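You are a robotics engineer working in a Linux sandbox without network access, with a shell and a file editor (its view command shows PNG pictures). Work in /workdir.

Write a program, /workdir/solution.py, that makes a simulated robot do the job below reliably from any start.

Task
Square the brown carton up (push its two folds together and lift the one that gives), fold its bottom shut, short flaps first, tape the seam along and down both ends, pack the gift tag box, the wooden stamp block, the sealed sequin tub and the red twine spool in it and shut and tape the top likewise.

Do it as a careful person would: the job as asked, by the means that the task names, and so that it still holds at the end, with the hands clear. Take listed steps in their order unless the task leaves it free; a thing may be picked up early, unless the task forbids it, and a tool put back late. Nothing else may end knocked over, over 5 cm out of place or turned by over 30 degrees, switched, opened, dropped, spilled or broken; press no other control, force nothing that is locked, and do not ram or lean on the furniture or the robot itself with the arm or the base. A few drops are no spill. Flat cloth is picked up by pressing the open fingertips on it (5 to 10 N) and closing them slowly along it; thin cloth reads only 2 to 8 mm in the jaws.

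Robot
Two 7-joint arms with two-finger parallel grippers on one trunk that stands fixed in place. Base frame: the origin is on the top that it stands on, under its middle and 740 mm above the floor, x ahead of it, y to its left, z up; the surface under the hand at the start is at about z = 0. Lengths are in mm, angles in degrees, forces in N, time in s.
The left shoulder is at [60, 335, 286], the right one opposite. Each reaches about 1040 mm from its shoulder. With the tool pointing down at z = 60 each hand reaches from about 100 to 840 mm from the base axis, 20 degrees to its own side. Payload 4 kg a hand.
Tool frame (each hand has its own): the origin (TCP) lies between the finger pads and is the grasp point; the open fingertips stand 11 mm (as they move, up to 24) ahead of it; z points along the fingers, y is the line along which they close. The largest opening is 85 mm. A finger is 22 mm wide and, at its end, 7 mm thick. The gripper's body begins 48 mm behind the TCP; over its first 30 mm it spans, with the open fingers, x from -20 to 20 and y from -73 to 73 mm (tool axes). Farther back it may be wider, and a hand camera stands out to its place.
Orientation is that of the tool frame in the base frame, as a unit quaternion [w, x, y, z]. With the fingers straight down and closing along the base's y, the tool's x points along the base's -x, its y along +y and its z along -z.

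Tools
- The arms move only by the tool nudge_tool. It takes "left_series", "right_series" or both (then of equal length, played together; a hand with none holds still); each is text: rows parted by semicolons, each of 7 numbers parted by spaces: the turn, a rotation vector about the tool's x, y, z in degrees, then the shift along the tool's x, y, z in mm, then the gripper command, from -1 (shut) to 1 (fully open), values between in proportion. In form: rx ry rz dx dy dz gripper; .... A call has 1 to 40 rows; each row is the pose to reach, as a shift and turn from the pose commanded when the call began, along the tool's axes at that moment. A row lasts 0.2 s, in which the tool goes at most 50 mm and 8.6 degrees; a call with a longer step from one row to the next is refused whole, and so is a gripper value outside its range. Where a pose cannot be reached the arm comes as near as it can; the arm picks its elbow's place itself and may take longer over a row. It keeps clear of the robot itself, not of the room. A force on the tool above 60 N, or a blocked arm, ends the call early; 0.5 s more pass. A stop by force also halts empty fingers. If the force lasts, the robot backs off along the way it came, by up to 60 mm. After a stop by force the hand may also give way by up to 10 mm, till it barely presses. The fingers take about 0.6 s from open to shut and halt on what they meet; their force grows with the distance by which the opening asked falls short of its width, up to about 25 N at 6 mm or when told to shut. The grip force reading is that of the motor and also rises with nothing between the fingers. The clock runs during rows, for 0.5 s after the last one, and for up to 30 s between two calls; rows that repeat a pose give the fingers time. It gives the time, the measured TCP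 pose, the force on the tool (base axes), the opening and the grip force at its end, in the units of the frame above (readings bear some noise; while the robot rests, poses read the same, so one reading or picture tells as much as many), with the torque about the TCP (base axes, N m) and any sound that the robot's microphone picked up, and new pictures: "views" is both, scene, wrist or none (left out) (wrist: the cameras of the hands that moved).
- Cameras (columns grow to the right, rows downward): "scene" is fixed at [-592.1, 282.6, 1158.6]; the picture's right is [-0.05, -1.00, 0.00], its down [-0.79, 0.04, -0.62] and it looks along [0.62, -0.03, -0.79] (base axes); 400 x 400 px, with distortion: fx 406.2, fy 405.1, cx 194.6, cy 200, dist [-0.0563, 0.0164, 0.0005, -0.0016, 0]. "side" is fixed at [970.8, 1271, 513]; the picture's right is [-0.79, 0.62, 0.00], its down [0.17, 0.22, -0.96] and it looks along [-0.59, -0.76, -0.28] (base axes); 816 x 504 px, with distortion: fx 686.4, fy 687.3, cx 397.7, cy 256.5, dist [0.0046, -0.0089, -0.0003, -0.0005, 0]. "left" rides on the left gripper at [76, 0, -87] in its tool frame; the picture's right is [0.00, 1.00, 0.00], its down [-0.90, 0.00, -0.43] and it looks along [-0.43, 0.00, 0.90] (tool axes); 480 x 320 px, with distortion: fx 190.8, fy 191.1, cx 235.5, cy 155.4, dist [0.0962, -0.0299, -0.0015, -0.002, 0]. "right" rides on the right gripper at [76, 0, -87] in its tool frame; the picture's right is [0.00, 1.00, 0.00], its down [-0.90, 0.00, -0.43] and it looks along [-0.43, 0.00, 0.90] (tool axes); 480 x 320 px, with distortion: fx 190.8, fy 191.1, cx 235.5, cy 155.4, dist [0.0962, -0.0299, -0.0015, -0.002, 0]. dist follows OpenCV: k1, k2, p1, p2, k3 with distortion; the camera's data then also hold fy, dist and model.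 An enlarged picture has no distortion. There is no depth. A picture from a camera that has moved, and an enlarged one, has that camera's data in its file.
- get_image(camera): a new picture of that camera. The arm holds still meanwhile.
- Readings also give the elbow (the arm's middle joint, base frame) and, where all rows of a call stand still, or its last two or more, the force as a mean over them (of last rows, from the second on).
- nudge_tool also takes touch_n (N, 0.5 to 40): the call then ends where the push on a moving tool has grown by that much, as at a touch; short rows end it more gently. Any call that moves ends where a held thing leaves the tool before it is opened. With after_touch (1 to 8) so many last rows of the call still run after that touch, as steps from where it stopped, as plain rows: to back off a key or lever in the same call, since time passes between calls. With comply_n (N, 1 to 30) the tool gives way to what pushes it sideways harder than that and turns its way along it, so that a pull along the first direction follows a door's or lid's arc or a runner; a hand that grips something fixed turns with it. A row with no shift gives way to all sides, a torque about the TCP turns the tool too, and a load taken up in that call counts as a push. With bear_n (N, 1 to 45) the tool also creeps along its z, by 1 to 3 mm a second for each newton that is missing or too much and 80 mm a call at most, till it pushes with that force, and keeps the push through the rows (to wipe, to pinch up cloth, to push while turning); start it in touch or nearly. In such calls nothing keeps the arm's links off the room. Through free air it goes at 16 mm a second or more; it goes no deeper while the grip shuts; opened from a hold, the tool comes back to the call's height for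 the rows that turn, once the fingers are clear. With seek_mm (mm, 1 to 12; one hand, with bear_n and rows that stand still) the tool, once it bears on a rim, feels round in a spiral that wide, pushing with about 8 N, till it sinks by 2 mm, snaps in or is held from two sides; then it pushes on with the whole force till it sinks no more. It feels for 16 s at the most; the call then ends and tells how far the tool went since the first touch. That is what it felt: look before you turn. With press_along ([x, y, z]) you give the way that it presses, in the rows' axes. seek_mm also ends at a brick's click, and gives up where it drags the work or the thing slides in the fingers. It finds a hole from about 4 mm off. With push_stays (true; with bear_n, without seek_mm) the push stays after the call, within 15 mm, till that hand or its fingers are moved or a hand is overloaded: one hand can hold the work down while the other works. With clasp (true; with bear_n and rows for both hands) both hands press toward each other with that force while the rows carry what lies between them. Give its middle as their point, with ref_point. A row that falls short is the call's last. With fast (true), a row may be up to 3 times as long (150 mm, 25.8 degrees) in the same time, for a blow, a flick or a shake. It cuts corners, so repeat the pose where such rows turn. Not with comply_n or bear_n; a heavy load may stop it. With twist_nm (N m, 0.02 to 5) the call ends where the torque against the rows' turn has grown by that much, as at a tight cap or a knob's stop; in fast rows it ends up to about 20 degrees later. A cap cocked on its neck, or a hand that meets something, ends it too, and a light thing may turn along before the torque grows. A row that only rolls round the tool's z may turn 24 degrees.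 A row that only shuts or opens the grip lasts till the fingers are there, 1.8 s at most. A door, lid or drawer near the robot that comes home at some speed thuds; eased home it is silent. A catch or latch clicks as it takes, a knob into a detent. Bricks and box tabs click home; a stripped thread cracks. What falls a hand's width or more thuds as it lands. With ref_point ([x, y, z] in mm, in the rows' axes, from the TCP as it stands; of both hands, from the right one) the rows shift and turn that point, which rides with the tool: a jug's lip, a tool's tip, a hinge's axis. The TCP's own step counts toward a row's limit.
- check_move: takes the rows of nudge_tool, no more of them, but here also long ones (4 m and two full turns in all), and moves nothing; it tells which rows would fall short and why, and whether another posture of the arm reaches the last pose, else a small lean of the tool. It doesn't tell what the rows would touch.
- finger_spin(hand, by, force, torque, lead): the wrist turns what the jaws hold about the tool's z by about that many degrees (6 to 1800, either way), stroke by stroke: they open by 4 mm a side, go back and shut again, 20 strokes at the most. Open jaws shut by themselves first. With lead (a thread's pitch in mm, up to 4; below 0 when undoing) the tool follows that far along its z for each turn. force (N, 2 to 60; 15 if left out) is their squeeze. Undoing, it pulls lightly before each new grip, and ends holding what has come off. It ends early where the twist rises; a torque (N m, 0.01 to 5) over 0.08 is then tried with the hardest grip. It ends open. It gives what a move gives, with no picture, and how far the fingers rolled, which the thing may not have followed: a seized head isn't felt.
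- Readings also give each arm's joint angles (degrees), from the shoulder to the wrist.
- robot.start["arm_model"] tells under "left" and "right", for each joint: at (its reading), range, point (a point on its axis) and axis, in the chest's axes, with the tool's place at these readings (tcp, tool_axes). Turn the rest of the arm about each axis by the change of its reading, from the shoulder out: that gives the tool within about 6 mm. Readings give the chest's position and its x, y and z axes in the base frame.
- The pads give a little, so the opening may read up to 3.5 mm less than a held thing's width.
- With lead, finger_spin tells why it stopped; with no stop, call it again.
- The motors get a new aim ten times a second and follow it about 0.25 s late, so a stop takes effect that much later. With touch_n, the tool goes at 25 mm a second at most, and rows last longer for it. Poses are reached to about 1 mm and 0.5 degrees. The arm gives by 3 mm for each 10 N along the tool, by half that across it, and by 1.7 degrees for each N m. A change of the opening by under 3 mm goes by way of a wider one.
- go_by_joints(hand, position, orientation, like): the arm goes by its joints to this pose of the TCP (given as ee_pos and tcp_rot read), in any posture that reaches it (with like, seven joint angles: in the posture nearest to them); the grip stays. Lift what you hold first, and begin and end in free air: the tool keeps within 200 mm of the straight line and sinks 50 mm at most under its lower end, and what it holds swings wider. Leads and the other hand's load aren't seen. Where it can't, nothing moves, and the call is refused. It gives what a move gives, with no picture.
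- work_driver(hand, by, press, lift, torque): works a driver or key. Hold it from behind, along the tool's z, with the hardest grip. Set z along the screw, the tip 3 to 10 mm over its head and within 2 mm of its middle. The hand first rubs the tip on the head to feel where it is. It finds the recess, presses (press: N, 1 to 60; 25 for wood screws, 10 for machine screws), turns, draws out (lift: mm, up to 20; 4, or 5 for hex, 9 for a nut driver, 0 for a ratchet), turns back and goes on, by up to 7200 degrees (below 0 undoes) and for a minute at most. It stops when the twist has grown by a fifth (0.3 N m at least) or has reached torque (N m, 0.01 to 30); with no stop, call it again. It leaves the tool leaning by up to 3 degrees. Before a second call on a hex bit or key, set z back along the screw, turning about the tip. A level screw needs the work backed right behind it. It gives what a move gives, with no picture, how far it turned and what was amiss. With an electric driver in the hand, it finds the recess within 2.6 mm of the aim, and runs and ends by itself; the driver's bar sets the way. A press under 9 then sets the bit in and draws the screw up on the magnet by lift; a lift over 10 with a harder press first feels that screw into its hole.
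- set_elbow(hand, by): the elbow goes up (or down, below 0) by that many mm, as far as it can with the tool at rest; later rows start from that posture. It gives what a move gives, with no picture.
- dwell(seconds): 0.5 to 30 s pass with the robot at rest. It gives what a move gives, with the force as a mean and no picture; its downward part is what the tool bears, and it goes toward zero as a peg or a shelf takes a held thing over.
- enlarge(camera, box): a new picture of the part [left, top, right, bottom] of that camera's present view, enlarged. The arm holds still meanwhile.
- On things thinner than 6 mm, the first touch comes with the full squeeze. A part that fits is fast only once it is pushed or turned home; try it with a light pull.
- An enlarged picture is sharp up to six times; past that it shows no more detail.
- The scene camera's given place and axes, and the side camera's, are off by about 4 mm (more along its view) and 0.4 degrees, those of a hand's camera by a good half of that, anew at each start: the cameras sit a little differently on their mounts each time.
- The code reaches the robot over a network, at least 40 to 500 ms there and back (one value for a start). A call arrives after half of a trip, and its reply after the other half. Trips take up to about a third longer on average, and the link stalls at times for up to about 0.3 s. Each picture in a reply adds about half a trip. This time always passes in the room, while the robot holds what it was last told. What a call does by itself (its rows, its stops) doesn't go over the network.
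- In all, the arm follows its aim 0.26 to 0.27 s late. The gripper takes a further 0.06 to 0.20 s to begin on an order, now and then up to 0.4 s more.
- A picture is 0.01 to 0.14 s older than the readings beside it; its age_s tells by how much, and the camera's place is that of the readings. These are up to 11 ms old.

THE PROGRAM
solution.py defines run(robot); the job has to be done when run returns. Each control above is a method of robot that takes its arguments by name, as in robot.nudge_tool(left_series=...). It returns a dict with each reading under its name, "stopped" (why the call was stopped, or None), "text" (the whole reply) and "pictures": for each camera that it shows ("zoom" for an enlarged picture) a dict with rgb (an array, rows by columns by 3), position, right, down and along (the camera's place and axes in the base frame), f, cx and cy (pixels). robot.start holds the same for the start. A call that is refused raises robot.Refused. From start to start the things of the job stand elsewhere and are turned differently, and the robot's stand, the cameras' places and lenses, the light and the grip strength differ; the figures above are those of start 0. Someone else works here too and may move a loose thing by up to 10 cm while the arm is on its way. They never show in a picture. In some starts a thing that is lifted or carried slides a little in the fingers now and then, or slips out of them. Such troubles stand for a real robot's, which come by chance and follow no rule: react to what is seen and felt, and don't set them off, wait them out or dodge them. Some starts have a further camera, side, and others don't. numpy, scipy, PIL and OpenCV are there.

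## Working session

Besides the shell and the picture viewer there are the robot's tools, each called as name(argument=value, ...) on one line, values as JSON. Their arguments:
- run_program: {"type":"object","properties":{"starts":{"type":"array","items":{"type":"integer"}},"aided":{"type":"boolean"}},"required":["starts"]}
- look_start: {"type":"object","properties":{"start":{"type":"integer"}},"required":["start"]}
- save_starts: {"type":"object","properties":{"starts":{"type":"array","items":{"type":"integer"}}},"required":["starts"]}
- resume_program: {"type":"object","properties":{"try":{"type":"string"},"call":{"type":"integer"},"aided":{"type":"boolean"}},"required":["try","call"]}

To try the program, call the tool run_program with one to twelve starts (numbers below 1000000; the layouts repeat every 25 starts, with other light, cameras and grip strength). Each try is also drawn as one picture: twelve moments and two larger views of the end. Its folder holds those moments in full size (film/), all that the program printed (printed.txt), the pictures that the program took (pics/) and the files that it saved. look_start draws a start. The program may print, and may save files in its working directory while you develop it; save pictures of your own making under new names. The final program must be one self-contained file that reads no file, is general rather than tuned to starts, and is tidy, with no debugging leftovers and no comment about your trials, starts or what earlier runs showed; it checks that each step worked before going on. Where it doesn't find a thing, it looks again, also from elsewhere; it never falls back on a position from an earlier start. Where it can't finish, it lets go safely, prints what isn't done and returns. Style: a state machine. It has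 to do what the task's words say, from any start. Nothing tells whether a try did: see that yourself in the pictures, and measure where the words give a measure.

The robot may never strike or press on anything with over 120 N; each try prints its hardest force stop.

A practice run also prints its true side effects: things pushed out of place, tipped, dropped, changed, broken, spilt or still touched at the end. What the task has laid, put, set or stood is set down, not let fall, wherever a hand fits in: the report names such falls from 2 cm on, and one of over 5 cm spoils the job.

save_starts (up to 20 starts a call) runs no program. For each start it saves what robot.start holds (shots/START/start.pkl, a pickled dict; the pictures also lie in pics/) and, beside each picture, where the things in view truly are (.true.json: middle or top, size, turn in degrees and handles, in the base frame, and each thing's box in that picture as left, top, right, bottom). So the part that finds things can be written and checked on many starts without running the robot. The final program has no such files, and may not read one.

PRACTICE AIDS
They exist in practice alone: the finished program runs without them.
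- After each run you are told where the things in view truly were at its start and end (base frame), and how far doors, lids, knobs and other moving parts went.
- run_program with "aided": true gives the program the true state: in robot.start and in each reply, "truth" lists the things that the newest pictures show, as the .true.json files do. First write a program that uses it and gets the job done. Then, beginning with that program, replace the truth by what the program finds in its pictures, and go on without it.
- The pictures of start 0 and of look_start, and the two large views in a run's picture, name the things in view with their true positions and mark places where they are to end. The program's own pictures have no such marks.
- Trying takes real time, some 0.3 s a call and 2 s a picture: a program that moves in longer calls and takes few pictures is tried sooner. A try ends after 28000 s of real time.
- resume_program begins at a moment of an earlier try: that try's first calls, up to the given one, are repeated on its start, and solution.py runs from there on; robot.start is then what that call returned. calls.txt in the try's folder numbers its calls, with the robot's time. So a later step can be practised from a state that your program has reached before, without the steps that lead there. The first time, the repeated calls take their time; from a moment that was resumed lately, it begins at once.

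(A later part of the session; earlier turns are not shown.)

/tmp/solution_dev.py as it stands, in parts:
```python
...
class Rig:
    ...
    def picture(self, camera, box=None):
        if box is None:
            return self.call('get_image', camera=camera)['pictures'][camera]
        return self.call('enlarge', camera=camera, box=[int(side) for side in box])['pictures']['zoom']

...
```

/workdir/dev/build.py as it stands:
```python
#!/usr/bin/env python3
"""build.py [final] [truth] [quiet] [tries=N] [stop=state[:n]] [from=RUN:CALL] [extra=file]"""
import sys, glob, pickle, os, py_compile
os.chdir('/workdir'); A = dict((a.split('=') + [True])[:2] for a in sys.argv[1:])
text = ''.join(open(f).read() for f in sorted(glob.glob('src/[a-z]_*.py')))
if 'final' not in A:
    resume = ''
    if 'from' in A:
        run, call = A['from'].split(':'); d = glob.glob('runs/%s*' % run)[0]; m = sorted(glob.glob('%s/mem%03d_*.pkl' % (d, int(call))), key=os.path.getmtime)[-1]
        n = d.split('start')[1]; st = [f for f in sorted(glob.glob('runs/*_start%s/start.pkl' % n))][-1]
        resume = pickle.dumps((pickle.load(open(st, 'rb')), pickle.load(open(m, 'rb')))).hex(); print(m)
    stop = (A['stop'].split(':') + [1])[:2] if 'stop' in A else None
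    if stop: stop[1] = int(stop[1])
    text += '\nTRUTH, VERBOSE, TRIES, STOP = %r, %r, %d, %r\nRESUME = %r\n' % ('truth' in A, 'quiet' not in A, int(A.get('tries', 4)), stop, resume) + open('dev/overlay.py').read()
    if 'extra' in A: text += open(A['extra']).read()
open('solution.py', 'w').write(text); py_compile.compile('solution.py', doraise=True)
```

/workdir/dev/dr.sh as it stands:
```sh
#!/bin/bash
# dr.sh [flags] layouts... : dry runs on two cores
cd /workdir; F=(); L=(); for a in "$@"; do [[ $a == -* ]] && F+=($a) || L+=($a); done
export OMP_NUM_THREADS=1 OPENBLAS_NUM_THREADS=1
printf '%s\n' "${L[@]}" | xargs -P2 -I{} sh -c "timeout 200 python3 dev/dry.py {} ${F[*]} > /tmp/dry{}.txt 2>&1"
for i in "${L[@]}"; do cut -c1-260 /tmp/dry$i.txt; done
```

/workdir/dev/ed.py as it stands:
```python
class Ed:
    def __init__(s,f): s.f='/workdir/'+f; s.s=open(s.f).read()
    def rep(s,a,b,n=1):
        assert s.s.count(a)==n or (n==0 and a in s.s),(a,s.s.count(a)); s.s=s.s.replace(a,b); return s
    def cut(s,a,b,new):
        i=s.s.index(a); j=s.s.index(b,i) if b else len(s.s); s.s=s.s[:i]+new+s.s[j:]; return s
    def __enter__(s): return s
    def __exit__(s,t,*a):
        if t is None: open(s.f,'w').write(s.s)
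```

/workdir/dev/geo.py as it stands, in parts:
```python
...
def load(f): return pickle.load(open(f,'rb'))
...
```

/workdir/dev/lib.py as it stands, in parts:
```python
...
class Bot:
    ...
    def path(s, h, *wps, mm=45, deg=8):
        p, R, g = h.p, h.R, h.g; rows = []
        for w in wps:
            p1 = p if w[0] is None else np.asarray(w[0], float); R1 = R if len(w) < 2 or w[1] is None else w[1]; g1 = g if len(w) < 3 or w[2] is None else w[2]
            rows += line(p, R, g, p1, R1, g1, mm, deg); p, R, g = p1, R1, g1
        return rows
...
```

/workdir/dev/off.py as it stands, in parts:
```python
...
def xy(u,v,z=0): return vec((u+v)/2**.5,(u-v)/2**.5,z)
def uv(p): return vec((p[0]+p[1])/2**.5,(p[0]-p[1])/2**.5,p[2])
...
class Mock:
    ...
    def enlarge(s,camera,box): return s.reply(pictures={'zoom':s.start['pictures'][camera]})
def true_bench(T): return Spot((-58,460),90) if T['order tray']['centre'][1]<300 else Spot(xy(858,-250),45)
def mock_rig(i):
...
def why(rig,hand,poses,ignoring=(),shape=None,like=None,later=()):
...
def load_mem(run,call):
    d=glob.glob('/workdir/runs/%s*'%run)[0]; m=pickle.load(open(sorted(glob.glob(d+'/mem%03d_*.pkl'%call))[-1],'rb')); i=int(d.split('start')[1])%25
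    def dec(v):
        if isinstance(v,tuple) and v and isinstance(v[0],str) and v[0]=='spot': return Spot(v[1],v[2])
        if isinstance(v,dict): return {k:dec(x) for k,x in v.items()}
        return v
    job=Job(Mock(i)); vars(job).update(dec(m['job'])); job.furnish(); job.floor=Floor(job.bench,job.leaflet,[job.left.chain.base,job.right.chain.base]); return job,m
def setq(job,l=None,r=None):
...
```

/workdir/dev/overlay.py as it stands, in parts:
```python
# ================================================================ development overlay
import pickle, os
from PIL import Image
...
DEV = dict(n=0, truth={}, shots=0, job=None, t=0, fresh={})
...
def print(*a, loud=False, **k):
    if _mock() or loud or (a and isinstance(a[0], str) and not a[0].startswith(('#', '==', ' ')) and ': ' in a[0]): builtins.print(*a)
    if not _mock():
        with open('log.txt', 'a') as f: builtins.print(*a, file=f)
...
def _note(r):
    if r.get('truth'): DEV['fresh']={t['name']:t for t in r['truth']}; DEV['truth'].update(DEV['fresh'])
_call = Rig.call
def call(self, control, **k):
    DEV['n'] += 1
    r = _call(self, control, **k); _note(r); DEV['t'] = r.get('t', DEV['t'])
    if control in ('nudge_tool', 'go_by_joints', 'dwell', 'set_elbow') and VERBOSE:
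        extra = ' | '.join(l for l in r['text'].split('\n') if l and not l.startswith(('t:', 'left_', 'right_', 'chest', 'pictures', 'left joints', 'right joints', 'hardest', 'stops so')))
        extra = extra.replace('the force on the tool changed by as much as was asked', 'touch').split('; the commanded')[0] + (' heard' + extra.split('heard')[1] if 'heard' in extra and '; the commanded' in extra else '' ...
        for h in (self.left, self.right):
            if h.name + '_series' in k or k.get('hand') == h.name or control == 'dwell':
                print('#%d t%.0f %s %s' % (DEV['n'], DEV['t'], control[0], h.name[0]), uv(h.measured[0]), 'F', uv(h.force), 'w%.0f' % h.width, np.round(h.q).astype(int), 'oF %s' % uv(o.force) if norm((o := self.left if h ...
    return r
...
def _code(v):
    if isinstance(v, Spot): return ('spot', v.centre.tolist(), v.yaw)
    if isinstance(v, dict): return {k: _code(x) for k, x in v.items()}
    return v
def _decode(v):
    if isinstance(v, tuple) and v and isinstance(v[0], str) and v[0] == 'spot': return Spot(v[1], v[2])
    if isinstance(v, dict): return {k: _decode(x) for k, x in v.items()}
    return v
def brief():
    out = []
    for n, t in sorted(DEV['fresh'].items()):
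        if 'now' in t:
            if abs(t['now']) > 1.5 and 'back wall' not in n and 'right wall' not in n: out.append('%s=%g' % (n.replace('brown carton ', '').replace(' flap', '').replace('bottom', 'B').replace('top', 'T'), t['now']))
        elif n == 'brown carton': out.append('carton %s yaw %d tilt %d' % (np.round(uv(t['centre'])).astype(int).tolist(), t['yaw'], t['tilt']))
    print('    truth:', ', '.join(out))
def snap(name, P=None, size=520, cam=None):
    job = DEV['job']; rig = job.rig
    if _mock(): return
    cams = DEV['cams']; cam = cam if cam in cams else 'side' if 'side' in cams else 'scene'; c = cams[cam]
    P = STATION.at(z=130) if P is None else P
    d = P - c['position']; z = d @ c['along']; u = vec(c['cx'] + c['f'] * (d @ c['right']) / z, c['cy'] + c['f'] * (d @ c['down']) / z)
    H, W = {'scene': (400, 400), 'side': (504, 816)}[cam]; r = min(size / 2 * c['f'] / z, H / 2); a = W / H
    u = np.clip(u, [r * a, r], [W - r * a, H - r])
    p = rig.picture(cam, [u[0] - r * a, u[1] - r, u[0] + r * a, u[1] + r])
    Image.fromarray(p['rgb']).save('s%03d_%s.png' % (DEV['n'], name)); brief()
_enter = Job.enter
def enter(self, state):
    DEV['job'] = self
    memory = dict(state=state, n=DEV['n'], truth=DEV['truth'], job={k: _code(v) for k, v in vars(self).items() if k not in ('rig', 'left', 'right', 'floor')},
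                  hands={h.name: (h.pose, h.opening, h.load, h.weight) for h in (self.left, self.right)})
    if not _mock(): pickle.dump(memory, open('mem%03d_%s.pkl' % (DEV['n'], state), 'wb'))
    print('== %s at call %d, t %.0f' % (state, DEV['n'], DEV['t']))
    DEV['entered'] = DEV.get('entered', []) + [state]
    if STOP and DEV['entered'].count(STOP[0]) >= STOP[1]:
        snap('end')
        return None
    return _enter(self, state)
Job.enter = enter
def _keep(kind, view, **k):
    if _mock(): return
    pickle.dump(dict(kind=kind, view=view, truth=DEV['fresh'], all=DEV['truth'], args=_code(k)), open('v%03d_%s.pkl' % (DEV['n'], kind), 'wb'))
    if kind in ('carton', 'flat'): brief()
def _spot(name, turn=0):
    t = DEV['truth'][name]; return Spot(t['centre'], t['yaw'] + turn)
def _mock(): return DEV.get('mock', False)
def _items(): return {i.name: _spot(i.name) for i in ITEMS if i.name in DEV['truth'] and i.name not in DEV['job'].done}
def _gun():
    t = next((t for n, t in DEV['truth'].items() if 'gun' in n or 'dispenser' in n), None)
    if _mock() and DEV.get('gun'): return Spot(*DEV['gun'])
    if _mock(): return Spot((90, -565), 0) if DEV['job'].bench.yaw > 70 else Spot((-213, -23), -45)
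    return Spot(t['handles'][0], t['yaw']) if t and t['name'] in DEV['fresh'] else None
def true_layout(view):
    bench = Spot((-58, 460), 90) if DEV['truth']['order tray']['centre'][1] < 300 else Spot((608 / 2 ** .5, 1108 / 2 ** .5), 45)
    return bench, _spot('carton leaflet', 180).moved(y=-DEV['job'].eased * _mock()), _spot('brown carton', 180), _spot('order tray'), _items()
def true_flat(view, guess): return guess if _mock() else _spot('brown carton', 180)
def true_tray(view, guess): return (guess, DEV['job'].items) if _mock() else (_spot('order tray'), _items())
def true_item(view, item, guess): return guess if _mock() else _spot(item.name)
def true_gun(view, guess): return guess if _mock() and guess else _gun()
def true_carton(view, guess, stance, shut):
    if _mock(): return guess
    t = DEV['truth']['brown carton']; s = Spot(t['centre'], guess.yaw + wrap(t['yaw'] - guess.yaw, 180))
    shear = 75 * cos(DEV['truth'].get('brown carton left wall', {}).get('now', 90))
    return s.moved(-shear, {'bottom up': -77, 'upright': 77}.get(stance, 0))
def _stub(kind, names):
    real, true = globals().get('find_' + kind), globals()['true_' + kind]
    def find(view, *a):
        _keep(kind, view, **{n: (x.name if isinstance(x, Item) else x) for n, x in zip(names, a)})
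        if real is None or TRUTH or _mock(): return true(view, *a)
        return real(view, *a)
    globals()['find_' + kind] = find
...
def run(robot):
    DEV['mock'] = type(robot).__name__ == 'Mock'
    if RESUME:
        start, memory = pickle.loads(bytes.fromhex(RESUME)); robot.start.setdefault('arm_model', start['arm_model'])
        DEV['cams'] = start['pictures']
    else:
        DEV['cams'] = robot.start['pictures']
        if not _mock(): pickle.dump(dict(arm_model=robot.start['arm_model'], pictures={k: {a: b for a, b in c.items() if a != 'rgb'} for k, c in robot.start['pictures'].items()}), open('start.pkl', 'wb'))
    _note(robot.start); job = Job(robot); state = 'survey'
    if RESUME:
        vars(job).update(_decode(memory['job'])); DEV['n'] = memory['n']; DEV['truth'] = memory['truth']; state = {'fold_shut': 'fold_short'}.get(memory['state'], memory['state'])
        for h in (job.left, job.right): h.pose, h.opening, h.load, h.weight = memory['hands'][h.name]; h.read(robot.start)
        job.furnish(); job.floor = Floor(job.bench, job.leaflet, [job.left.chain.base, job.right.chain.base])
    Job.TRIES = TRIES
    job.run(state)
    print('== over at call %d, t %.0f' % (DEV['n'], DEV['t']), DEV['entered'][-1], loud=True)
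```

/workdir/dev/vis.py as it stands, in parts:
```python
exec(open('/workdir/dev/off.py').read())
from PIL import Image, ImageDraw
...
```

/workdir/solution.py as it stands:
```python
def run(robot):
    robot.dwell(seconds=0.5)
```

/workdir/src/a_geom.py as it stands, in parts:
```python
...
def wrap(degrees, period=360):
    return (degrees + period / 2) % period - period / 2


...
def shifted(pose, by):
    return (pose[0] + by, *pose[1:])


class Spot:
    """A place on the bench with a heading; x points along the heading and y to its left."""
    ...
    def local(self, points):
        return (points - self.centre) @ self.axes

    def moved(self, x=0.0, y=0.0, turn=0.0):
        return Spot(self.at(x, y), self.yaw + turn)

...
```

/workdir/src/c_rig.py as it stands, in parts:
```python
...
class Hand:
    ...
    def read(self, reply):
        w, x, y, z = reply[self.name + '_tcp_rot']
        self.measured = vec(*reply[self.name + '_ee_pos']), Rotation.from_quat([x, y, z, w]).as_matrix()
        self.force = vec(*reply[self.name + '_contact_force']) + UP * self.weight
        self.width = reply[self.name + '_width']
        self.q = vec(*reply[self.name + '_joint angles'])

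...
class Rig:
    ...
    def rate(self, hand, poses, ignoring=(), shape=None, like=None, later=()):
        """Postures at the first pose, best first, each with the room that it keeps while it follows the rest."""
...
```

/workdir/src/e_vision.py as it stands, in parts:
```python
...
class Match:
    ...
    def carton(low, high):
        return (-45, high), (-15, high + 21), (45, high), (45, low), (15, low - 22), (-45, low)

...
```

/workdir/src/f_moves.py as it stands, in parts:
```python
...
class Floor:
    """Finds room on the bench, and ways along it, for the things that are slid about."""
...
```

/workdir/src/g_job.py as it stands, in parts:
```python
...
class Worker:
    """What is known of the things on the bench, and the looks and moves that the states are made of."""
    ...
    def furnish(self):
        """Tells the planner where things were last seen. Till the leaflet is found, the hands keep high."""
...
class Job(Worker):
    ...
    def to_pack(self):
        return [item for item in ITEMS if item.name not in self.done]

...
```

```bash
        way = [(carton, low + 110, 0, 30), (carton, low, 0, 18), (carton, low, 0, 0), (carton, high, 0, 0)]
        way += [(STATION, high, turn, 0) for turn in sweep(0, spin * 1.08, 8)]
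        way += [(STATION, down, spin, 0), (STATION, down, spin, 20), (STATION, down + 110, spin, 40)]
        for hand, side in zip(hands, (1, -1)):
            starts = (-55, -70, -85, -100) if spin else (0, 45, -45, 90, -90)
            choices = [[clasp_pose(spot, side, height, first + turn, gap) for spot, height, turn, gap in way]
                       for first in starts]
            number = rig.best(hand, choices, ignoring=('carton', 'other arm'))
            if number is None:
                raise NoWay(f'the {hand.name} hand cannot clasp the carton there')
            rig.travel(hand, choices[number], ignoring=('carton', 'other arm'))
            firsts.append(starts[number])
        if play(way[1], touch_n=5):
            raise Trouble('the hands land on the carton')
        gap = -1.0
        for _ in range(5):
            play((carton, low, 0, gap), mm=5)
            if squeeze() > 6.5:
                break
            gap -= min(3.0, (8 - squeeze()) / 2)
        else:
            raise Trouble('the hands find no hold on the carton')
        play((carton, high, 0, gap), *[(STATION, high, turn, gap) for turn in sweep(0, spin, 8)], mm=15)
        held = squeeze() > 3
        for _ in range(3 * bool(spin and held)):
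            tilt = find_tilt([rig.sight(hand) for hand in hands], STATION, stance)
            print('tilt', tilt, 'spin', spin, 'squeeze', squeeze())
            if tilt is None or abs(tilt) < 2.5:
                break
            spin = np.clip(spin - tilt * SPIN / 90, SPIN - 35, SPIN + 25)
            play((STATION, high, spin, gap))
        if held:
            play((STATION, down + 12, spin, gap), mm=15)
            play((STATION, down - 3, spin, gap), mm=5)
        play((STATION, down - 3 if held else high, spin, 20), mm=5)
        play((STATION, max(down, high - 70) + 110, spin, 40))
        self.carton = STATION

    def lift_gun(self, hand):
        rig, gun = self.rig, self.gun
        grip = gun_grip_pose(gun)
        self.reach(hand, [(grip[0] + UP * 110, grip[1], 52), grip, shifted(grip, UP * 160)], ignoring=('gun',))
        rig.go(hand, shifted(grip, UP * 50))
        if rig.go(hand, grip, touch_n=8) and hand.pose[0][2] > grip[0][2] + 6:
            raise Trouble('the fingers land on the tape gun')
        rig.grip(hand, SHUT)
        if abs(hand.width - HANDLE) > 5:
            raise Trouble('the handle is not in the fingers')
        hand.load, hand.weight, self.gun = GUN_IN_HAND, GUN_WEIGHT, None
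        self.gun_home, self.gun_rest = self.gun_home or gun, gun
        self.furnish()
        rig.go(hand, *rig.choose(hand, gun_lifts(gun), enough=15, least=-30, like=hand.q)[1:], mm=15)

    def lay_gun(self, hand, spot):
        rig = self.rig
        ways = [way[::-1] for way in gun_lifts(spot)]
        *down, grip = rig.choose(hand, ways, enough=15, least=-30, ignoring=('other arm',))
        self.reach(hand, down)
        rig.go(hand, *down[1:], mm=20)
        rig.go(hand, shifted(grip, UP * -6), touch_n=5)
        hand.load, hand.weight, self.gun = None, 0.0, spot
        rig.grip(hand, 52)
        rig.go(hand, shifted(grip, UP * 110))
        self.furnish()


# ---------------------------------------------------------------------------------------------- the job

class Job(Worker):
    """The state machine. Each state is a method that returns the name of the next one."""

    VISITS = 6          # how often a state may be entered before the job has got any further

    def __init__(self, robot):
        super().__init__(robot)
        self.done = []
        self.tilt, self.strokes, self.former = 0, 0, None

    def run(self, state='survey'):
        visits = collections.Counter()
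        while state:
            stage = state, self.stance, len(self.done)
            visits[stage] += 1
            if visits[stage] > self.VISITS * (3 if state == 'review' else 1):
                state = 'give_up'
            try:
                state = self.enter(state)
            except Trouble as trouble:
                print(f'{state}: {trouble}')
                state = 'recover'

    def enter(self, state):
        return getattr(self, state)()

    def to_pack(self):
        return [item for item in ITEMS if item.name not in self.done]

    def leaflet_in_way(self):
        places = [STATION.outline(*STANDING)] + ([self.tray_home.outline(*TRAY)] if 'top' in self.done else [])
        return any(apart(place, self.leaflet.outline(*LEAFLET))
                   < min(apart(place, self.leaflet_goal.outline(*LEAFLET)) - 10, 40) for place in places)

    # ------------------------------------------------------------------ states: deciding and recovering

    def review(self):
        """Sees what has come of the carton, and names the step that is due."""
        if self.left.load is GUN_IN_HAND or self.right.load is GUN_IN_HAND:
            return 'put_gun_down'
        if self.left.load is not None:
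            return 'stow'
        if not self.leaflet:
            return 'survey'
        if self.stance in STANCES and 'top' not in self.done:
            self.look_at_carton(self.former)
            self.former = None
        if self.leaflet_in_way():
            return 'shift_leaflet'
        if not self.gun:
            return 'seek_gun'
        if 'top' in self.done:
            return 'return_gun'
        if self.stance == 'flat':
            return 'clear_tray'
        if self.stance not in SHUTTING or SHUTTING[self.stance] in self.done:
            return 'roll'
        if not self.carton.near(STATION, 22, 9):
            return 'centre_carton'
        if self.stance == 'upright' and self.to_pack():
            return 'pick'
        if min(self.flaps[:2]) < 55:
            return 'splay_long' if 3.5 < max(self.flaps[2:]) < 30 else 'fold_short'
        return 'fold_long' if min(self.flaps[2:]) < 35 else 'take_gun'

    def recover(self):
        """After trouble: gets the hands clear, and sees whether the leaflet still stands where it did."""
        for hand in (self.left, self.right):
            if hand.load is not None and hand.width < 8:
                hand.load, hand.weight = None, 0.0
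            self.back_off(hand)
        if self.leaflet and (self.left.load is None or self.right.load is None):
            self.look_at_leaflet()
        return 'review'

    def give_up(self):
        """Sets down what the hands hold, takes them clear and tells what is left."""
        for hand in (self.left, self.right):
            try:
                if hand.load is GUN_IN_HAND:
                    self.lay_gun(hand, self.gun_rest)
                elif hand.load is not None:
                    self.rig.go(hand, shifted(hand.pose, -UP * hand.pose[0][2]), touch_n=4)
                    hand.load = None
                self.back_off(hand)
            except Trouble as trouble:
                print(f'giving up: {trouble}')
        steps_left = [text for step, text in STEPS.items() if step not in self.done]
        print('Not done:', '; '.join(steps_left))

    def finish(self):
        self.rest(self.left)
        self.rest(self.right)
        print('The carton is packed, shut and taped.')

    # ------------------------------------------------------------------ states: getting ready

    def survey(self):
        """Finds the bench, then the leaflet, the flat carton and the tray on it."""
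        left, feet = self.left, vec(self.left.chain.base, self.right.chain.base)
        self.furnish()
        self.rise(left, max(0, 380 - left.pose[0][2]))
        if not self.bench:
            views = self.views_of(feet[0] + vec(220, 30, 0), 600, left, 120)
            self.bench = self.look('bench', views, lambda sight: find_bench(sight, feet)).spot
            self.furnish()
        middle = self.bench.moved(np.mean(BENCH[0]), np.mean(BENCH[1]))
        views = self.views_of(middle.at(y=90), 520, left, middle.yaw + 90) + self.views_round((-640, -400))
        seen = {}

        def find(sight):
            for name, finder in (('leaflet', find_leaflet), ('carton', find_sleeve)):
                seen[name] = seen.get(name) or finder(sight, middle, 330)
            return all(seen.values())

        self.look('leaflet and the carton', views, find)
        self.leaflet, self.carton = seen['leaflet'].spot, seen['carton'].spot
        self.leaflet_goal = leaflet_place(self.leaflet)
        self.furnish()
        return 'review'

    def shift_leaflet(self):
        """Pinches the leaflet's board and slides it to where it leaves room for the work."""
        rig, leaflet, goal = self.rig, self.leaflet, self.leaflet_goal
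        choices = [[(grip[0] - grip[1][:, 2] * 70, grip[1], 44), grip, end, shifted(end, end[1][:, 2] * -70)]
                   for grip, end in zip(leaflet_grips(leaflet), leaflet_grips(goal))]
        options = [(hand, rig.best(hand, choices, least=4, ignoring=('leaflet', 'other arm')))
                   for hand in (self.right, self.left)]
        hand, number = next((option for option in options if option[1] is not None), (None, None))
        if hand is None:
            raise NoWay('no hand can take hold of the leaflet')
        _, grip, end, away = choices[number]
        self.reach(hand, choices[number], ignoring=('leaflet',))
        if rig.go(hand, grip, touch_n=3):
            raise Trouble('the fingers land on the leaflet')
        rig.grip(hand, SHUT)
        print('board', hand.width, hand.force)
        rig.go(hand, end, mm=6, deg=2)
        print('board', hand.width, hand.force)
        rig.grip(hand, 44)
        rig.go(hand, away, mm=15)
        self.leaflet = goal
        self.furnish()
        self.look_at_leaflet()
        return 'review'

    def seek_gun(self):
        first = self.bench.local(self.gun_rest.centre)[:2] if self.gun_rest else (BENCH[0][0], 0)
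        self.gun = self.look('tape gun', self.views_round(first), find_gun).spot
        self.furnish()
        return 'review'

    def clear_tray(self):
        """Slides the tray out of the way of the work, until it is seen to be."""
        tray = self.look_at_tray(ITEMS)
        self.tray_home = self.tray_home or tray
        goal = self.floor.parking(tray, self.carton)
        if goal.near(tray, 25, 8):
            return 'place_flat'
        self.slide_tray(goal)
        return 'clear_tray'

    def place_flat(self):
        """Slides the flat carton to where there is room to open it, until it is seen to be there."""
        flat = self.look_at_sleeve((0, 30, 55, 80) if self.opened > 8 else (0,))
        if self.leaflet_in_way():
            return 'shift_leaflet'
        goal = self.floor.flat_place()
        if self.opened > 8 or flat.near(goal, 18, 4) and apart(flat.outline(*FLAT), self.floor.leaflet) > 5:
            return 'square_up'
        way = self.floor.way(FLAT, flat, goal, [self.tray.outline(*TRAY)])
        points = (-60, 0), (-160, 0), (20, 0), (70, 0), (0, -70), (0, 70), (70, -70), (-160, -70), (-160, 70)
        self.drag((self.right, self.left), way, [(x, y, 8) for x, y in points])
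        return 'place_flat'

    # ------------------------------------------------------------------ states: the carton

    def square_up(self):
        """Pushes the folds together, lifts the one that gives and folds the carton past square, as it springs back."""
        rig, left, right, flat = self.rig, self.left, self.right, self.carton
        slide = np.clip(flat.local(STATION.at(x=55))[0], -135, 0)
        ajar = self.opened * (self.opened > 8)
        route = [(ajar, 0, 0), (40, 0, 0), (58, 20, .2 * slide), (90, 38, .4 * slide), (FOLD_PAST, FOLD_PAST - 88, slide)]
        route[1:] = [stage for stage in route[1:] if stage[0] > ajar + 5]
        lowering = [fold_poses(flat, 116, tipped, slide)[0] for tipped in sweep(34, 1, 3)]
        outline_poses = [fold_poses(flat, *stage) for stage in route]
        for hand, side, poses in zip((left, right), (1, -1), zip(*outline_poses)):
            ahead = [*poses, *lowering[-1:] * (hand is left)]
            rig.travel(hand, [shifted(poses[0], flat.x * side * 14 + UP * 130), *ahead], ignoring=('other arm',))
        start = outline_poses[0]
        self.feel_bench(left, shifted(start[0], flat.x * 14))
        if ajar:
            rig.go(right, shifted(start[1], flat.x * -14), mm=15)
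        else:
            self.feel_bench(right, shifted(start[1], flat.x * -14))
        rig.go(left, shifted(left.pose, flat.x * -14), mm=6)
        if not rig.go(right, shifted(right.pose, flat.x * 40), touch_n=2 if ajar else 6):
            raise Trouble('the fingertips do not meet the fold')
        flat, self.opened = flat.moved(x=BITE), 45

        def follow(*corners):
            stages = np.concatenate([np.linspace(a, b, int(np.abs(np.subtract(b, a)).max() / 4) + 2)[1:]
                                     for a, b in zip(corners, corners[1:])])
            rig.move(dict(zip((left, right), zip(*[fold_poses(flat, *stage, BITE) for stage in stages]))))

        if not ajar:
            low = right.pose
            rig.go(right, *[low] * 10, shifted(low, UP * 54), mm=3, bear_n=33, press_along=(flat.x @ low[1]).tolist())
            follow((22, 0, 0), route[1])
            if -right.force @ flat.x > 24:
                raise Trouble('the fold did not give')
            del route[0]
        self.carton = flat.moved(x=slide / 2)
        follow(*route)
        if -right.force @ flat.x < 3:
            raise Trouble('the carton has slipped from between the hands')
        rig.wait(6)
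        follow(route[-1], (116, 36, slide))
        lowering = [shifted(pose, flat.x * BITE) for pose in lowering]
        rig.move({left: lowering, right: steps(right.pose, shifted(right.pose, flat.x * -50), len(lowering))})
        rig.go(left, shifted(left.pose, flat.x * 25 + UP * 15), shifted(left.pose, flat.x * 60 + UP * 180), mm=25)
        self.carton = flat.moved(x=slide)
        return 'check_square'

    def check_square(self):
        self.rig.scenery['carton'] = carton_solids(self.carton, 'tube')
        sleeve = self.look_at_sleeve((88, 60))
        print('opened', self.opened)
        if self.opened < 75:
            return 'square_up'
        self.carton, self.stance = sleeve.moved(x=-SHORT_WALL / 2 * cos(self.opened)), 'tube'
        self.done.append('square')
        self.furnish()
        return 'roll'

    def roll(self):
        """Turns the carton on by a quarter turn about its length."""
        stances = list(STANCES)
        after = stances[stances.index(self.stance) + 1]
        former, self.former = (self.stance, (90,) * 4 if self.stance == 'bottom up' else (0,) * 4), (after, (0,) * 4)
        self.carry_carton(after)
        self.stance, self.flaps, self.former = after, (0,) * 4, former
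        self.furnish()
        return 'review'

    def centre_carton(self):
        self.carry_carton(self.stance)
        self.furnish()
        return 'review'

    def splay_long(self):
        """Bends the long flaps outward a little, so that the short ones pass between them."""
        carton, middle = self.carton, STANCES[self.stance][0]
        for hand, side, angle in zip((self.left, self.right), (1, -1), self.flaps[2:]):
            choices = [edge_poses(carton, middle, side, x * side, leaning(heading(carton.yaw + lean), 12 * side,
                                                                         camera=heading(carton.yaw + camera)), angle, -12)
                       for x, lean, camera in itertools.product((30, 60), (0, 60), (90, -90))]
            above, *poses = self.rig.choose(hand, [[shifted(poses[0], UP * 40), *poses] for poses in choices],
                                            ignoring=('carton', 'other arm'), enough=12)
            self.reach(hand, [above, *poses], ignoring=('carton',))
            self.draw_flap(hand, poses)
            self.rise(hand, 50)
        self.look_at_carton()
        return 'fold_short'

    def fold_short(self):
        """Folds both short flaps in at once, so that the carton stays where it is."""
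        rig, hands = self.rig, (self.left, self.right)
        carton, middle, last = self.carton, STANCES[self.stance][0], SHORT_FLAP_PAST[self.stance]
        paths = {}
        for hand, side in zip(hands, (1, -1)):
            choices = [short_flap_poses(carton, middle, side, spin, last) for spin in (0, 45, -45, 90, -90)]
            choices = [[shifted(poses[0], UP * 70), *poses] for poses in choices]
            paths[hand] = rig.choose(hand, choices, ignoring=('carton', 'other arm'))
            rig.travel(hand, paths[hand], ignoring=('carton', 'other arm'))
        jammed = rig.move(paths, mm=20, touch_n=12)
        if not jammed:
            rig.wait(7)
            self.flaps = (81, 81, *self.flaps[2:])
        rig.move({hand: [shifted(hand.pose, UP * 50 + carton.x * side * 15), shifted(hand.pose, UP * 120 + carton.x * side * 90)]
                  for hand, side in zip(hands, (1, -1))}, mm=20)
        if jammed:
            self.look_at_carton()
        return 'splay_long' if jammed else 'review'

    def fold_long(self):
        """The left hand holds the short flaps down till the right has folded a long flap over them; then the other."""
        rig, left, right = self.rig, self.left, self.right
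        carton, middle, back = self.carton, STANCES[self.stance][0], self.flaps[3]
        standing = back < 35
        if standing:
            above, astride = astride_pose(carton, middle, 105), astride_pose(carton, middle, -10)
            self.reach(left, [above, astride], ignoring=('carton',))
            rig.go(left, astride_pose(carton, middle, 45))
            rig.go(left, astride, mm=10)
        choices = []
        for x, lean, camera in itertools.product((-55, -75), (-115, -150), (-90, 90)):
            orientation = leaning(heading(carton.yaw + lean), 16, camera=heading(carton.yaw + camera))
            edge = edge_poses(carton, middle, -1, x, orientation, back, 42) if standing else []
            over = long_flap_poses(carton, middle, -1, x, orientation, 55 if standing else 35, 68)
            choices.append([shifted([*edge, *over][0], UP * 40), *edge, *over])
        poses = rig.choose(right, choices, ignoring=('carton',), enough=12)
        rig.travel(right, poses, ignoring=('carton', 'other arm'))
        if standing:
            self.draw_flap(right, poses[1:-4])
        rig.go(right, *poses[-4 if standing else 1:], mm=6)
        self.flaps = (*self.flaps[:3], 53)
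        if standing:
            self.rise(left, 115)
        x = carton.local(right.pose[0] + right.pose[1][:, 2] * tip_reach(SHUT))[0]
        rig.go(right, *long_flap_poses(carton, middle, -1, x, right.pose[1], 70, 92))
        self.press(right, -UP, 12, 2)
        front = long_flap_poses(carton, middle, 1, -5, leaning(carton.x, 25), min(self.flaps[2], 45) - 26, 92)
        rig.travel(left, [shifted(front[0], UP * 55), *front], ignoring=('carton', 'other arm'))
        rig.go(left, *front, mm=20)
        self.flaps = 81, 81, 53, 53
        self.press(left, -UP, 8, 2)
        rig.wait(5)
        rig.move({hand: [shifted(hand.pose, UP * 30 + carton.y * side * 25),
                         shifted(hand.pose, UP * 100 + (carton.x * 50 + carton.y * 25) * side)]
                  for hand, side in ((left, 1), (right, -1))}, mm=20)
        return 'review'

    # ------------------------------------------------------------------ states: taping

    def stroke_tilt(self):
        """How far back the tape gun has to tilt for the left arm to run it over the carton, or None if it cannot."""
        strokes = [stroke_poses(self.carton, STANCES[self.stance][0] + LID, tilt) for tilt in range(9)]
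        return self.rig.best(self.left, strokes, enough=9, least=0, ignoring=('carton', 'other arm'), like=STROKE_POSTURES,
                             shape=np.r_[hand_balls(HANDLE), GUN_IN_HAND])

    def take_gun(self):
        """The left hand takes the tape gun up; the right one brings it over if it lies too far off."""
        if self.stroke_tilt() is None:
            return 'centre_carton'
        if norm(self.gun.centre - self.left.chain.base) > 680:
            return 'bring_gun'
        self.look_at_gun(self.left)
        self.lift_gun(self.left)
        return 'hold_seam'

    def bring_gun(self):
        others = [STATION.outline((-170, 170), (-130, 150)), self.tray.outline(*TRAY)]
        self.look_at_gun(self.right)
        self.lift_gun(self.right)
        self.lay_gun(self.right, self.floor.nearest_free(GUN, HANDOVER, others))
        return 'take_gun'

    def hold_seam(self):
        """The left hand brings the gun to the carton, and the right one presses both long flaps down."""
        rig, hand = self.rig, self.right
        carton, lid = self.look_at_carton(), STANCES[self.stance][0] + LID
        self.tilt = self.stroke_tilt()
        if self.tilt is None:
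            return 'put_gun_down'
        stroke = stroke_poses(carton, lid, self.tilt)
        print('tilt', self.tilt)
        self.reach(self.left, stroke, ignoring=('carton',), like=STROKE_POSTURES)
        poses = [seam_pose(carton, lid + 100, OPEN), seam_pose(carton, lid, 30), aside_pose(carton, lid + 25),
                 aside_pose(carton, lid)]
        later = [self.left.chain.swept(self.left.q, stroke[:-1], self.left.shape())]
        rig.travel(hand, poses, ignoring=('carton', 'other arm'), later=later)
        rig.go(hand, seam_pose(carton, lid + 55, OPEN))
        rig.go(hand, *[seam_pose(carton, lid + height, opening)
                       for height, opening in zip(np.linspace(50, -4, 12), np.linspace(OPEN, 34, 12))])
        self.hold_down(hand, 24)
        return 'tape'

    def tape(self):
        """Runs the gun up one end wall, along the seam and down the other end wall, and cuts the tape."""
        rig, left, right, carton = self.rig, self.left, self.right, self.carton
        lid = STANCES[self.stance][0] + LID
        wall, top = HALF_LENGTH + ROLLER_RADIUS, lid + ROLLER_RADIUS

        def roller(*points, **options):
            return rig.go(left, *[roller_pose(carton, *point, self.tilt) for point in points], **options)

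        rig.heard.clear()
        roller((-wall - 14, lid - TAIL, -30))
        if not roller((-wall + 16, lid - TAIL, -30), touch_n=3):
            raise Trouble('the roller does not meet the carton')
        near = (left.pose[0] - roller_pose(carton, 0, lid - TAIL, -30, self.tilt)[0]) @ carton.x
        touch = near
        near += self.press(left, carton.x, 8, .8)
        print('wall', touch, near)
        roller((near, lid - 5, -30), (near, top, -26), (near + 9, top, -22), mm=5, deg=2)
        top -= self.press(left, -UP, 10, 3.5)
        roller((-65, top, -10), mm=5, deg=2)
        print('top', top - lid, rig.heard)
        if 'rip' not in rig.heard:
            raise Trouble('the tape does not take')

        rig.go(right, shifted(right.measured, UP * 25), (*aside_pose(carton, lid + 25)[:2], right.opening))
        rig.grip(right, SHUT)
        rig.go(right, aside_pose(carton, lid - 6), mm=8)
        self.hold_down(right, 24)

        far = near + 2 * wall - 6
        roller((0, top, 0), mm=8, deg=3)
        rig.elbow_to(left, STROKE_ELBOW)
        roller((50, top, 10), (far - 14, top, 40), mm=8, deg=3)
        roller((far - 3, top, 45), (far, lid, 48), (far - 3, lid - 8, 48), mm=4, deg=3)
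        far -= 3
        far -= self.press(left, -carton.x, 9, .9)
        print('far', far, rig.heard)
        roller((far, lid - TAIL, 48), mm=5)
        roller((far + 3, lid - TAIL, 32), deg=3)
        roller((far + 45, lid - 35, 35), (far + 70, lid + 50, 35), mm=20)
        print(rig.heard)
        rig.go(right, shifted(right.pose, UP * 25), shifted(right.pose, UP * 80 - carton.x * 70))
        self.flaps, self.strokes = (81, 81, 90, 90), self.strokes + 1
        return 'put_gun_down'

    def put_gun_down(self):
        self.lay_gun(self.left if self.left.load is GUN_IN_HAND else self.right, self.gun_rest)
        return 'check_tape' if self.strokes else 'review'

    def check_tape(self):
        """Looks at each end of the carton: the tape has to lie along the seam and down the end wall."""
        carton, lid = self.look_at_carton(), STANCES[self.stance][0] + LID
        sound = min(self.flaps[2:]) > 75
        for hand, side in ((self.left, 1), (self.right, -1)):
            corner = carton.at(side * HALF_LENGTH, 0, lid)
            seam = carton.place([(side * x, 0, lid + 2) for x in range(0, 105, 8)])
            tail = carton.place([(side * (HALF_LENGTH + 2), 0, lid - down) for down in range(8, 37, 4)])
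            poses = [view_from(corner, distance, carton.yaw + 90 - side * turn, lean)
                     for lean, turn, distance in itertools.product((30, 20), (90, 65, 115), (250, 200))]
            sight = self.look('end of the carton', [(hand, corner, poses)], lambda sight: sight)
            print('taped', side, [taped(sight, points, carton.y * 48) for points in (seam, tail)])
            sound = sound and all(taped(sight, points, carton.y * 48) for points in (seam, tail))
        if not sound:
            print(f'check_tape: the tape is not seen all along the {SHUTTING[self.stance]} seam and down its ends')
        if sound or self.strokes > 2 and min(self.flaps[2:]) > 75:
            self.done.append(SHUTTING[self.stance])
            self.strokes = 0
        return 'review'

    # ------------------------------------------------------------------ states: packing and tidying

    def pick(self):
        """Takes the next thing up from the tray."""
        rig, hand, item = self.rig, self.left, self.to_pack()[0]
        guess = self.items.get(item.name, self.tray)
        views = self.views_of(guess.at(z=item.size[2]), 260, hand) + self.views_round(self.bench.local(guess.centre)[:2])
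        spot = self.items[item.name] = self.look(item.name, views, lambda sight: find_item(sight, item, guess, 200)).spot
        self.furnish()
        opening, names = item.size[1] + 16, tuple(self.items)
        others = [solid for name in ('carton', *names) if name != item.name for solid in rig.scenery[name]]
        facing = bearing(packing_poses(self.carton, item)[0][1][:, 0])
        sides = sorted(spot.yaw + np.arange(0, 360, item.symmetry or 30), key=lambda side: abs(wrap(side - facing)))
        grips = [(*item.grip(Spot(spot.centre, side), TRAY_FLOOR), opening) for side in sides]
        grips.sort(key=lambda grip: -min(8, hand_room(grip, opening, others)) // 2)
        above, grip = rig.choose(hand, [[shifted(grip, UP * 110), grip] for grip in grips], ignoring=names, enough=12)
        self.reach(hand, [above, grip], ignoring=names)
        seen = find_item(rig.sight(hand), item, spot)
        if not seen or not seen.spot.near(spot, 8):
            return 'pick'
        grip = shifted(grip, (seen.spot.centre - spot.centre) * .7)
        rig.go(hand, shifted(grip, UP * 55))
        if rig.go(hand, grip, touch_n=6) and hand.pose[0][2] > grip[0][2] + 7:
            raise Trouble(f'the fingers land on something beside the {item.name}')
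        rig.grip(hand, SHUT)
        print('width', hand.width)
        if abs(hand.width - item.size[1]) > 6:
            raise Trouble(f'the {item.name} is not in the fingers')
        hand.load = item.in_hand()
        del self.items[item.name]
        self.furnish()
        rig.go(hand, above[:2], mm=25)
        return 'stow'

    def stow(self):
        """Sets the thing that the left hand holds down in the carton."""
        rig, hand, item = self.rig, self.left, self.to_pack()[0]
        over, inside, near, down = packing_poses(self.carton, item)
        self.reach(hand, [over, inside, near, down], ignoring=('carton',), shape=hand_balls(item.size[1]))
        if rig.go(hand, inside, near, touch_n=6):
            rig.go(hand, over, mm=25)
            self.look_at_carton()
            return 'stow'
        touched = rig.go(hand, shifted(down, UP * -14), touch_n=4)
        print('set', touched, hand.measured[0][2] - down[0][2])
        if not touched or abs(hand.width - item.size[1]) > 6:
            raise Trouble(f'the {item.name} does not come to stand')
        hand.load = None
        rig.grip(hand, item.size[1] + 12)
        rig.go(hand, shifted(hand.pose, UP * 45), inside, over, mm=25)
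        self.done.append(item.name)
        return 'review'

    def return_gun(self):
        """The right hand takes the tape gun home if it is not there."""
        if not self.gun.near(self.gun_home, 30, 15):
            hand = self.right if norm(self.gun_home.centre - self.left.chain.base) > 680 else self.left
            self.look_at_gun(hand)
            self.lift_gun(hand)
            self.lay_gun(hand, self.gun_home)
        return 'make_way'

    def make_way(self):
        """Slides the finished carton off the tray's own place, until it is seen to be."""
        carton, tray = self.look_at_carton(), self.tray.outline(*TRAY)
        goal = self.floor.nearest_free(STANDING, carton, [hull(np.r_[tray, self.tray_home.outline(*TRAY)])])
        if goal.near(carton, 8, 8):
            return 'return_tray'
        way = self.floor.way(STANDING, carton, goal, [tray, *self.floor.posts])
        self.drag((self.left, self.right), way, [(x, 0, 2 * LID + 3) for x in (0, 40, -40)])
        return 'make_way'

    def return_tray(self):
        if self.look_at_tray([]).near(self.tray_home, 15, 8):
            self.done.append('tidy')
            return 'finish'
        self.slide_tray(self.tray_home)
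        return 'return_tray'


def run(robot):
    Job(robot).run()
EOF
python3 - <<'EOF'
import sys; sys.path.insert(0,'/workdir/dev')
from ed import Ed
with Ed('src/a_geom.py') as e:
    e.rep('import itertools','import collections\nimport itertools')
    e.rep('''class Dropped(Trouble):
    """The thing that a hand carried has left it."""
''','''class NoWay(Trouble):
    """An arm cannot get to where it is wanted, and has not moved."""
''')
    e.rep('''    def outline(self, xs, ys):''','''    def along_with(self, before, rider):
        """Where a rider comes to lie when its carrier moves from before to here."""
        return Spot(self.place(before.local(rider.centre)), rider.yaw + self.yaw - before.yaw)

    def outline(self, xs, ys):''')
with Ed('src/c_rig.py') as e:
    e.rep("raise Dropped('it slipped out of the fingers')","raise Trouble('the load slipped out of the fingers')")
    e.rep("raise Trouble(f'the {hand.name} hand cannot get there')","raise NoWay(f'the {hand.name} hand cannot get there')")
    e.rep("raise Trouble(f'no free way","raise NoWay(f'no free way")
with Ed('src/d_things.py') as e:
    e.rep('LEAFLET, LEAFLET_SLOPE','BENCH_PARTS = (-250, -200), (-640, -220), (-1020, -170), (-250, -520), (-1020, -480)\nLEAFLET, LEAFLET_SLOPE')
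    e.rep('''

def room_solids''','''
STEPS = {'square': 'squaring the carton up', 'bottom': 'shutting and taping its bottom',
         **{item.name: f'packing the {item.name}' for item in ITEMS},
         'top': 'shutting and taping its top', 'tidy': 'putting the tape gun and the tray back'}


def room_solids''')
with Ed('src/f_moves.py') as e:
    e.cut('def clasp_poses','def on_flap','''def clasp_pose(carton, side, height, spin, gap):
    """One hand's fingertips on the middle of its end wall, the hand spun about its own axis."""
    orientation = leaning(carton.x * side, 35) @ rot(UP, -side * spin)
    return fingertips_at(carton.at(side * (HALF_LENGTH + 1 + gap), z=height), orientation, normal=carton.x * side)


''')
    e.rep('TAIL = 48 ','ROLL_HEIGHT = 168\nTAIL = 48 ')
with Ed('src/e_vision.py') as e:
    e.rep('''def taped(sight''','''def find_tilt(sights, spot, stance):
    """By how much the carton between the hands is rolled past that stance."""
    return None


def taped(sight''')
EOF
```

```text
(no output)
```

```bash
cd /workdir; df -h /workdir | tail -1; du -sh runs; python3 - <<'EOF'
import sys; sys.path.insert(0,'/workdir/dev')
from ed import Ed
with Ed('dev/overlay.py') as e:
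    e.rep("r = _call(self, control, **k); _note(r); DEV['t'] = r.get('t', DEV['t'])","""r = _call(self, control, **k); _note(r); DEV['t'] = r.get('t', DEV['t'])
    if control == 'get_image' and not _mock():
        h = getattr(self, k['camera']); j = DEV['job']
        pickle.dump(dict(kind=DEV['entered'][-1], view=r['pictures'][h.name], truth=DEV['fresh'], all=DEV['truth'], hand=h.name, pose=h.measured, width=h.width, slips=list(h.eye.slips),
                         args={k: _code(v) for k, v in vars(j).items() if k not in ('rig', 'left', 'right')}), open('w%03d_%s.pkl' % (DEV['n'], DEV['entered'][-1]), 'wb'))""")
    e.rep("p = rig.picture(cam, [u[0] - r * a, u[1] - r, u[0] + r * a, u[1] + r])","p = rig.call('enlarge', camera=cam, box=[int(x) for x in (u[0] - r * a, u[1] - r, u[0] + r * a, u[1] + r)])['pictures']['zoom']")
    e.rep("hands={h.name: (h.pose, h.opening, h.load, h.weight)","slips={h.name: h.eye.slips for h in (self.left, self.right)}, hands={h.name: (h.pose, h.opening, h.load, h.weight)")
    e.rep("    print('== %s at call %d, t %.0f' % (state, DEV['n'], DEV['t']))","    print('== %s at call %d, t %.0f cpu %.0f' % (state, DEV['n'], DEV['t'], time.process_time()))")
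    e.rep("import pickle, os","import pickle, os, time")
    e.rep("    return _enter(self, state)","""    if state == 'recover':
        DEV['troubles'] = DEV.get('troubles', 0) + 1; snap('trouble')
        if DEV['troubles'] >= TRIES: return None
    return _enter(self, state)""")
    e.cut("def _keep(kind","def run(robot)",'''def _spot(name, turn=0):
    t = DEV['truth'][name]; return Spot(t['centre'], t['yaw'] + turn)
def _mock(): return DEV.get('mock', False)
def _diff(a, name, turn=0, period=360):
    if name not in DEV['fresh']: return ''
    t = DEV['truth'][name]; b = Spot(t['handles'][0], t['yaw']) if 'gun' in name or 'dispenser' in name else _spot(name, turn)
    return 'err %s' % np.r_[b.local(a.centre)[:2], wrap(a.yaw - b.yaw, period or 1)]
_look = Worker.look
def look(self, what, views, find):
    n = DEV['n']; found = r = _look(self, what, views, find); stance = None
    if isinstance(r, tuple): r, stance = r
    if isinstance(r, Match) and not _mock():
        e = ''
        if stance and 'brown carton' in DEV['fresh']:
            t = DEV['truth']['brown carton']; s = Spot(t['centre'], r.spot.yaw + wrap(t['yaw'] - r.spot.yaw, 180))
            s = s.moved(-75 * cos(DEV['truth'].get('brown carton left wall', {}).get('now', 90)), {'bottom up': -77, 'upright': 77}.get(stance, 0))
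            e = 'err %s' % np.r_[s.local(r.spot.centre)[:2], wrap(r.spot.yaw - s.yaw)]
        elif what == 'carton': e = _diff(r.spot, 'brown carton', 180)
        elif what == 'tray': e = _diff(r.spot, 'order tray', 0, 180)
        elif what == 'leaflet': e = _diff(r.spot, 'carton leaflet', 180)
        elif what == 'tape gun': e = ''.join(_diff(r.spot, n) for n in DEV['fresh'] if 'gun' in n or 'dispenser' in n)
        elif what in DEV['fresh']: e = _diff(r.spot, what, 0, next(i for i in ITEMS if i.name == what).symmetry)
        print('    seen', what, stance or '', uv(r.spot.centre)[:2], 'yaw %.1f' % r.spot.yaw, r.shape if len(r.shape) else '', 'share %.2f n %d' % (r.share, r.count), e)
        if what == 'carton': brief()
    return found
Worker.look = look
''')
    e.cut("    _note(robot.start); job","    job.run(state)","""    _note(robot.start); job = DEV['job'] = Job(robot); state = 'survey'
    if RESUME:
        vars(job).update(_decode(memory['job'])); DEV['n'] = memory['n']; DEV['truth'] = memory['truth']; state = STATE or memory['state']
        for h in (job.left, job.right):
            h.pose, h.opening, h.load, h.weight = memory['hands'][h.name]; h.read(robot.start)
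            if h.weight: h.load = GUN_IN_HAND
            h.eye.slips = memory.get('slips', {}).get(h.name, h.eye.slips)
        job.leaflet_goal = job.leaflet_goal or job.leaflet
        if job.stance != 'flat' and 'square' not in job.done: job.done.insert(0, 'square')
        job.furnish()
    if 'SETUP' in globals(): state = SETUP(job) or state
""")
with Ed('dev/build.py') as e:
    e.rep("""    text += '\\nTRUTH, VERBOSE""","""    text += '\\nSTATE = %r' % A.get('state')\n    text += '\\nTRUTH, VERBOSE""")
    e.rep("A.get('tries', 4)","A.get('tries', 99)")
with Ed('dev/off.py') as e:
    e.rep("job.furnish(); job.floor=Floor(job.bench,job.leaflet,[job.left.chain.base,job.right.chain.base]); return","job.furnish(); return")
    e.rep("def true_bench(T): return Spot((-58,460),90) if T['order tray']['centre'][1]<300 else Spot(xy(858,-250),45)",
          "def true_bench(T,i=0): return Spot((-58,460),90) if T['order tray']['centre'][1]<300 else Spot(xy(858,-250),45).moved(*{5:(-50,48),7:(-50,0),22:(-45,60)}.get(i%25,(0,0)))")
EOF
cat > dev/dry.py <<'EOF'
exec(open('/workdir/dev/off.py').read())
TRUTH,VERBOSE,TRIES,STOP,RESUME,STATE=True,'-v' in sys.argv,2,None,'',None
exec(compile(open('/workdir/dev/overlay.py').read(),'overlay','exec'))
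import io, contextlib, types
def M(spot,*shape): return types.SimpleNamespace(spot=spot,shape=shape,share=1,worth=1,count=1)
J=lambda: DEV['job']; S=lambda: DEV['entered'][-1]
Rig.sight=lambda s,h: 1; Worker.mind_leaflet=lambda s,x: None; Eye.sight=lambda *a: None
find_bench=lambda s,f: M(true_bench(DEV['truth'],DEV['i']))
find_leaflet=lambda s,g,r=0: M(J().leaflet or _spot('carton leaflet',180))
find_sleeve=lambda s,g,r=0,angles=(0,): M(J().carton or _spot('brown carton',180),angles[0])
find_tray=lambda s,g=None: M(g or _spot('order tray'))
find_item=lambda s,it,g,r=0: M(J().items.get(it.name) or _spot(it.name))
def find_gun(s,g=None):
    if g: return M(g)
    g=pickle.load(open('/workdir/dev/guns.pkl','rb')).get(DEV['i'])
    return M(Spot(*g) if g else Spot((90, -565), 0) if J().bench.yaw > 70 else Spot((-213, -23), -45))
find_carton=lambda s,g,st,fl: M(g,*fl)
find_tilt=lambda *a: 0
taped=lambda *a: True
_move=Rig.move
def move(self,paths,mm=45,deg=8,**o):
    job=J()
    if 'touch_n' in o and (S() in ('clear_tray','return_tray','shift_leaflet','pick','roll','centre_carton','fold_short','recover') or 'gun' in S() or S()=='stow' and o['touch_n']==6): return _move(self,paths,mm,deg)
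    if 'touch_n' in o:
        h,(p,)=next(iter(paths.items())); share={'tape':.5,'square_up':.35}.get(S(),.7); self.heard.append('rip')
        _move(self,{h:[(h.pose[0]+(p[0]-h.pose[0])*share,p[1])]},mm,deg); h.width=job.to_pack()[0].size[1] if S()=='stow' else h.width; return True
    if 'push_stays' in o: job.right.force=UP*24; return False
    if 'press_along' in o:
        h=job.right; _move(self,{h:[shifted(h.pose,UP*54+job.carton.x*15)]}); return False
    r=_move(self,paths,mm,deg)
    if S() in('roll','centre_carton'): job.left.force=job.carton.x*8; job.right.force=-job.carton.x*8
    if S()=='square_up': job.right.force=-job.carton.x*8
    return r
Rig.move=move
Worker.press=lambda *a: 0.
_grip=Rig.grip
def grip(self,h,o):
    _grip(self,h,o)
    if o==0 and 'gun' in S(): h.width=21
    if o==0 and 'tray' in S(): h.width=3
    if o==0 and S()=='pick': h.width=J().to_pack()[0].size[1]
Rig.grip=grip
LOG=[]
_travel=Rig.travel
def travel(self,h,poses,**k):
    t=self.robot.t; c=self.robot.calls; r=self.rate(h,poses,**k); room=max((x[1] for x in r),default=-99)
    w=why(self,h,poses,k.get('ignoring',()),k.get('shape'),k.get('like'),k.get('later',())) if room<7 else ''
    try: _travel(self,h,poses,**k)
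    finally:
        if w or self.robot.t-t>22 or '-a' in sys.argv: LOG.append('   %s %s room %.0f t %.0f calls %d %s'%(S(),h.name,room,self.robot.t-t,self.robot.calls-c,w))
Rig.travel=travel
for i in [int(a) for a in sys.argv[1:] if a.isdigit()]:
    DEV.update(i=i,n=0,truth={},entered=[],troubles=0); LOG.clear(); t=time.time(); out=io.StringIO()
    with contextlib.redirect_stdout(sys.stdout if VERBOSE else out): run(Mock(i))
    L=out.getvalue().split('\n'); j=DEV['job']
    print(i,'cpu %.0f'%(time.time()-t),[l for l in L if ': ' in l and 'truth' not in l or '== over' in l or 'short by' in l or l.startswith('tilt') and 'spin' not in l]); print('\n'.join(LOG),flush=True)
EOF
sed -i 's/timeout 200/timeout 280/' dev/dr.sh; dev/dr.sh 13 22
```

```text
/dev/vda        252G  2.1G   80G   3% /
612M	runs
13 cpu 67 ['tilt 0', 'tilt 0', '== over at call 386, t 889 finish']
   roll right room 2 t 16 calls 8 2 joint 7 step 0/36 [ -79  -16 -159  110   31   30  174]
22 cpu 63 ['tilt 0', 'hold_seam: no free way for the left arm', 'tilt 0', 'hold_seam: no free way for the left arm', '== over at call 179, t 409 recover']
   hold_seam left room -26 t 0 calls 0 -26 other arm ball 25 step 9/11 [ -10  -77  -37  121  -34   76 -150]
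   recover left room -20 t 0 calls 0 -20 other arm ball 18 step 0/1 [ 143   37  142  108  -35   94 -125]
   hold_seam left room -26 t 0 calls 0 -26 other arm ball 25 step 9/11 [ -10  -77  -37  121  -34   76 -150]
```

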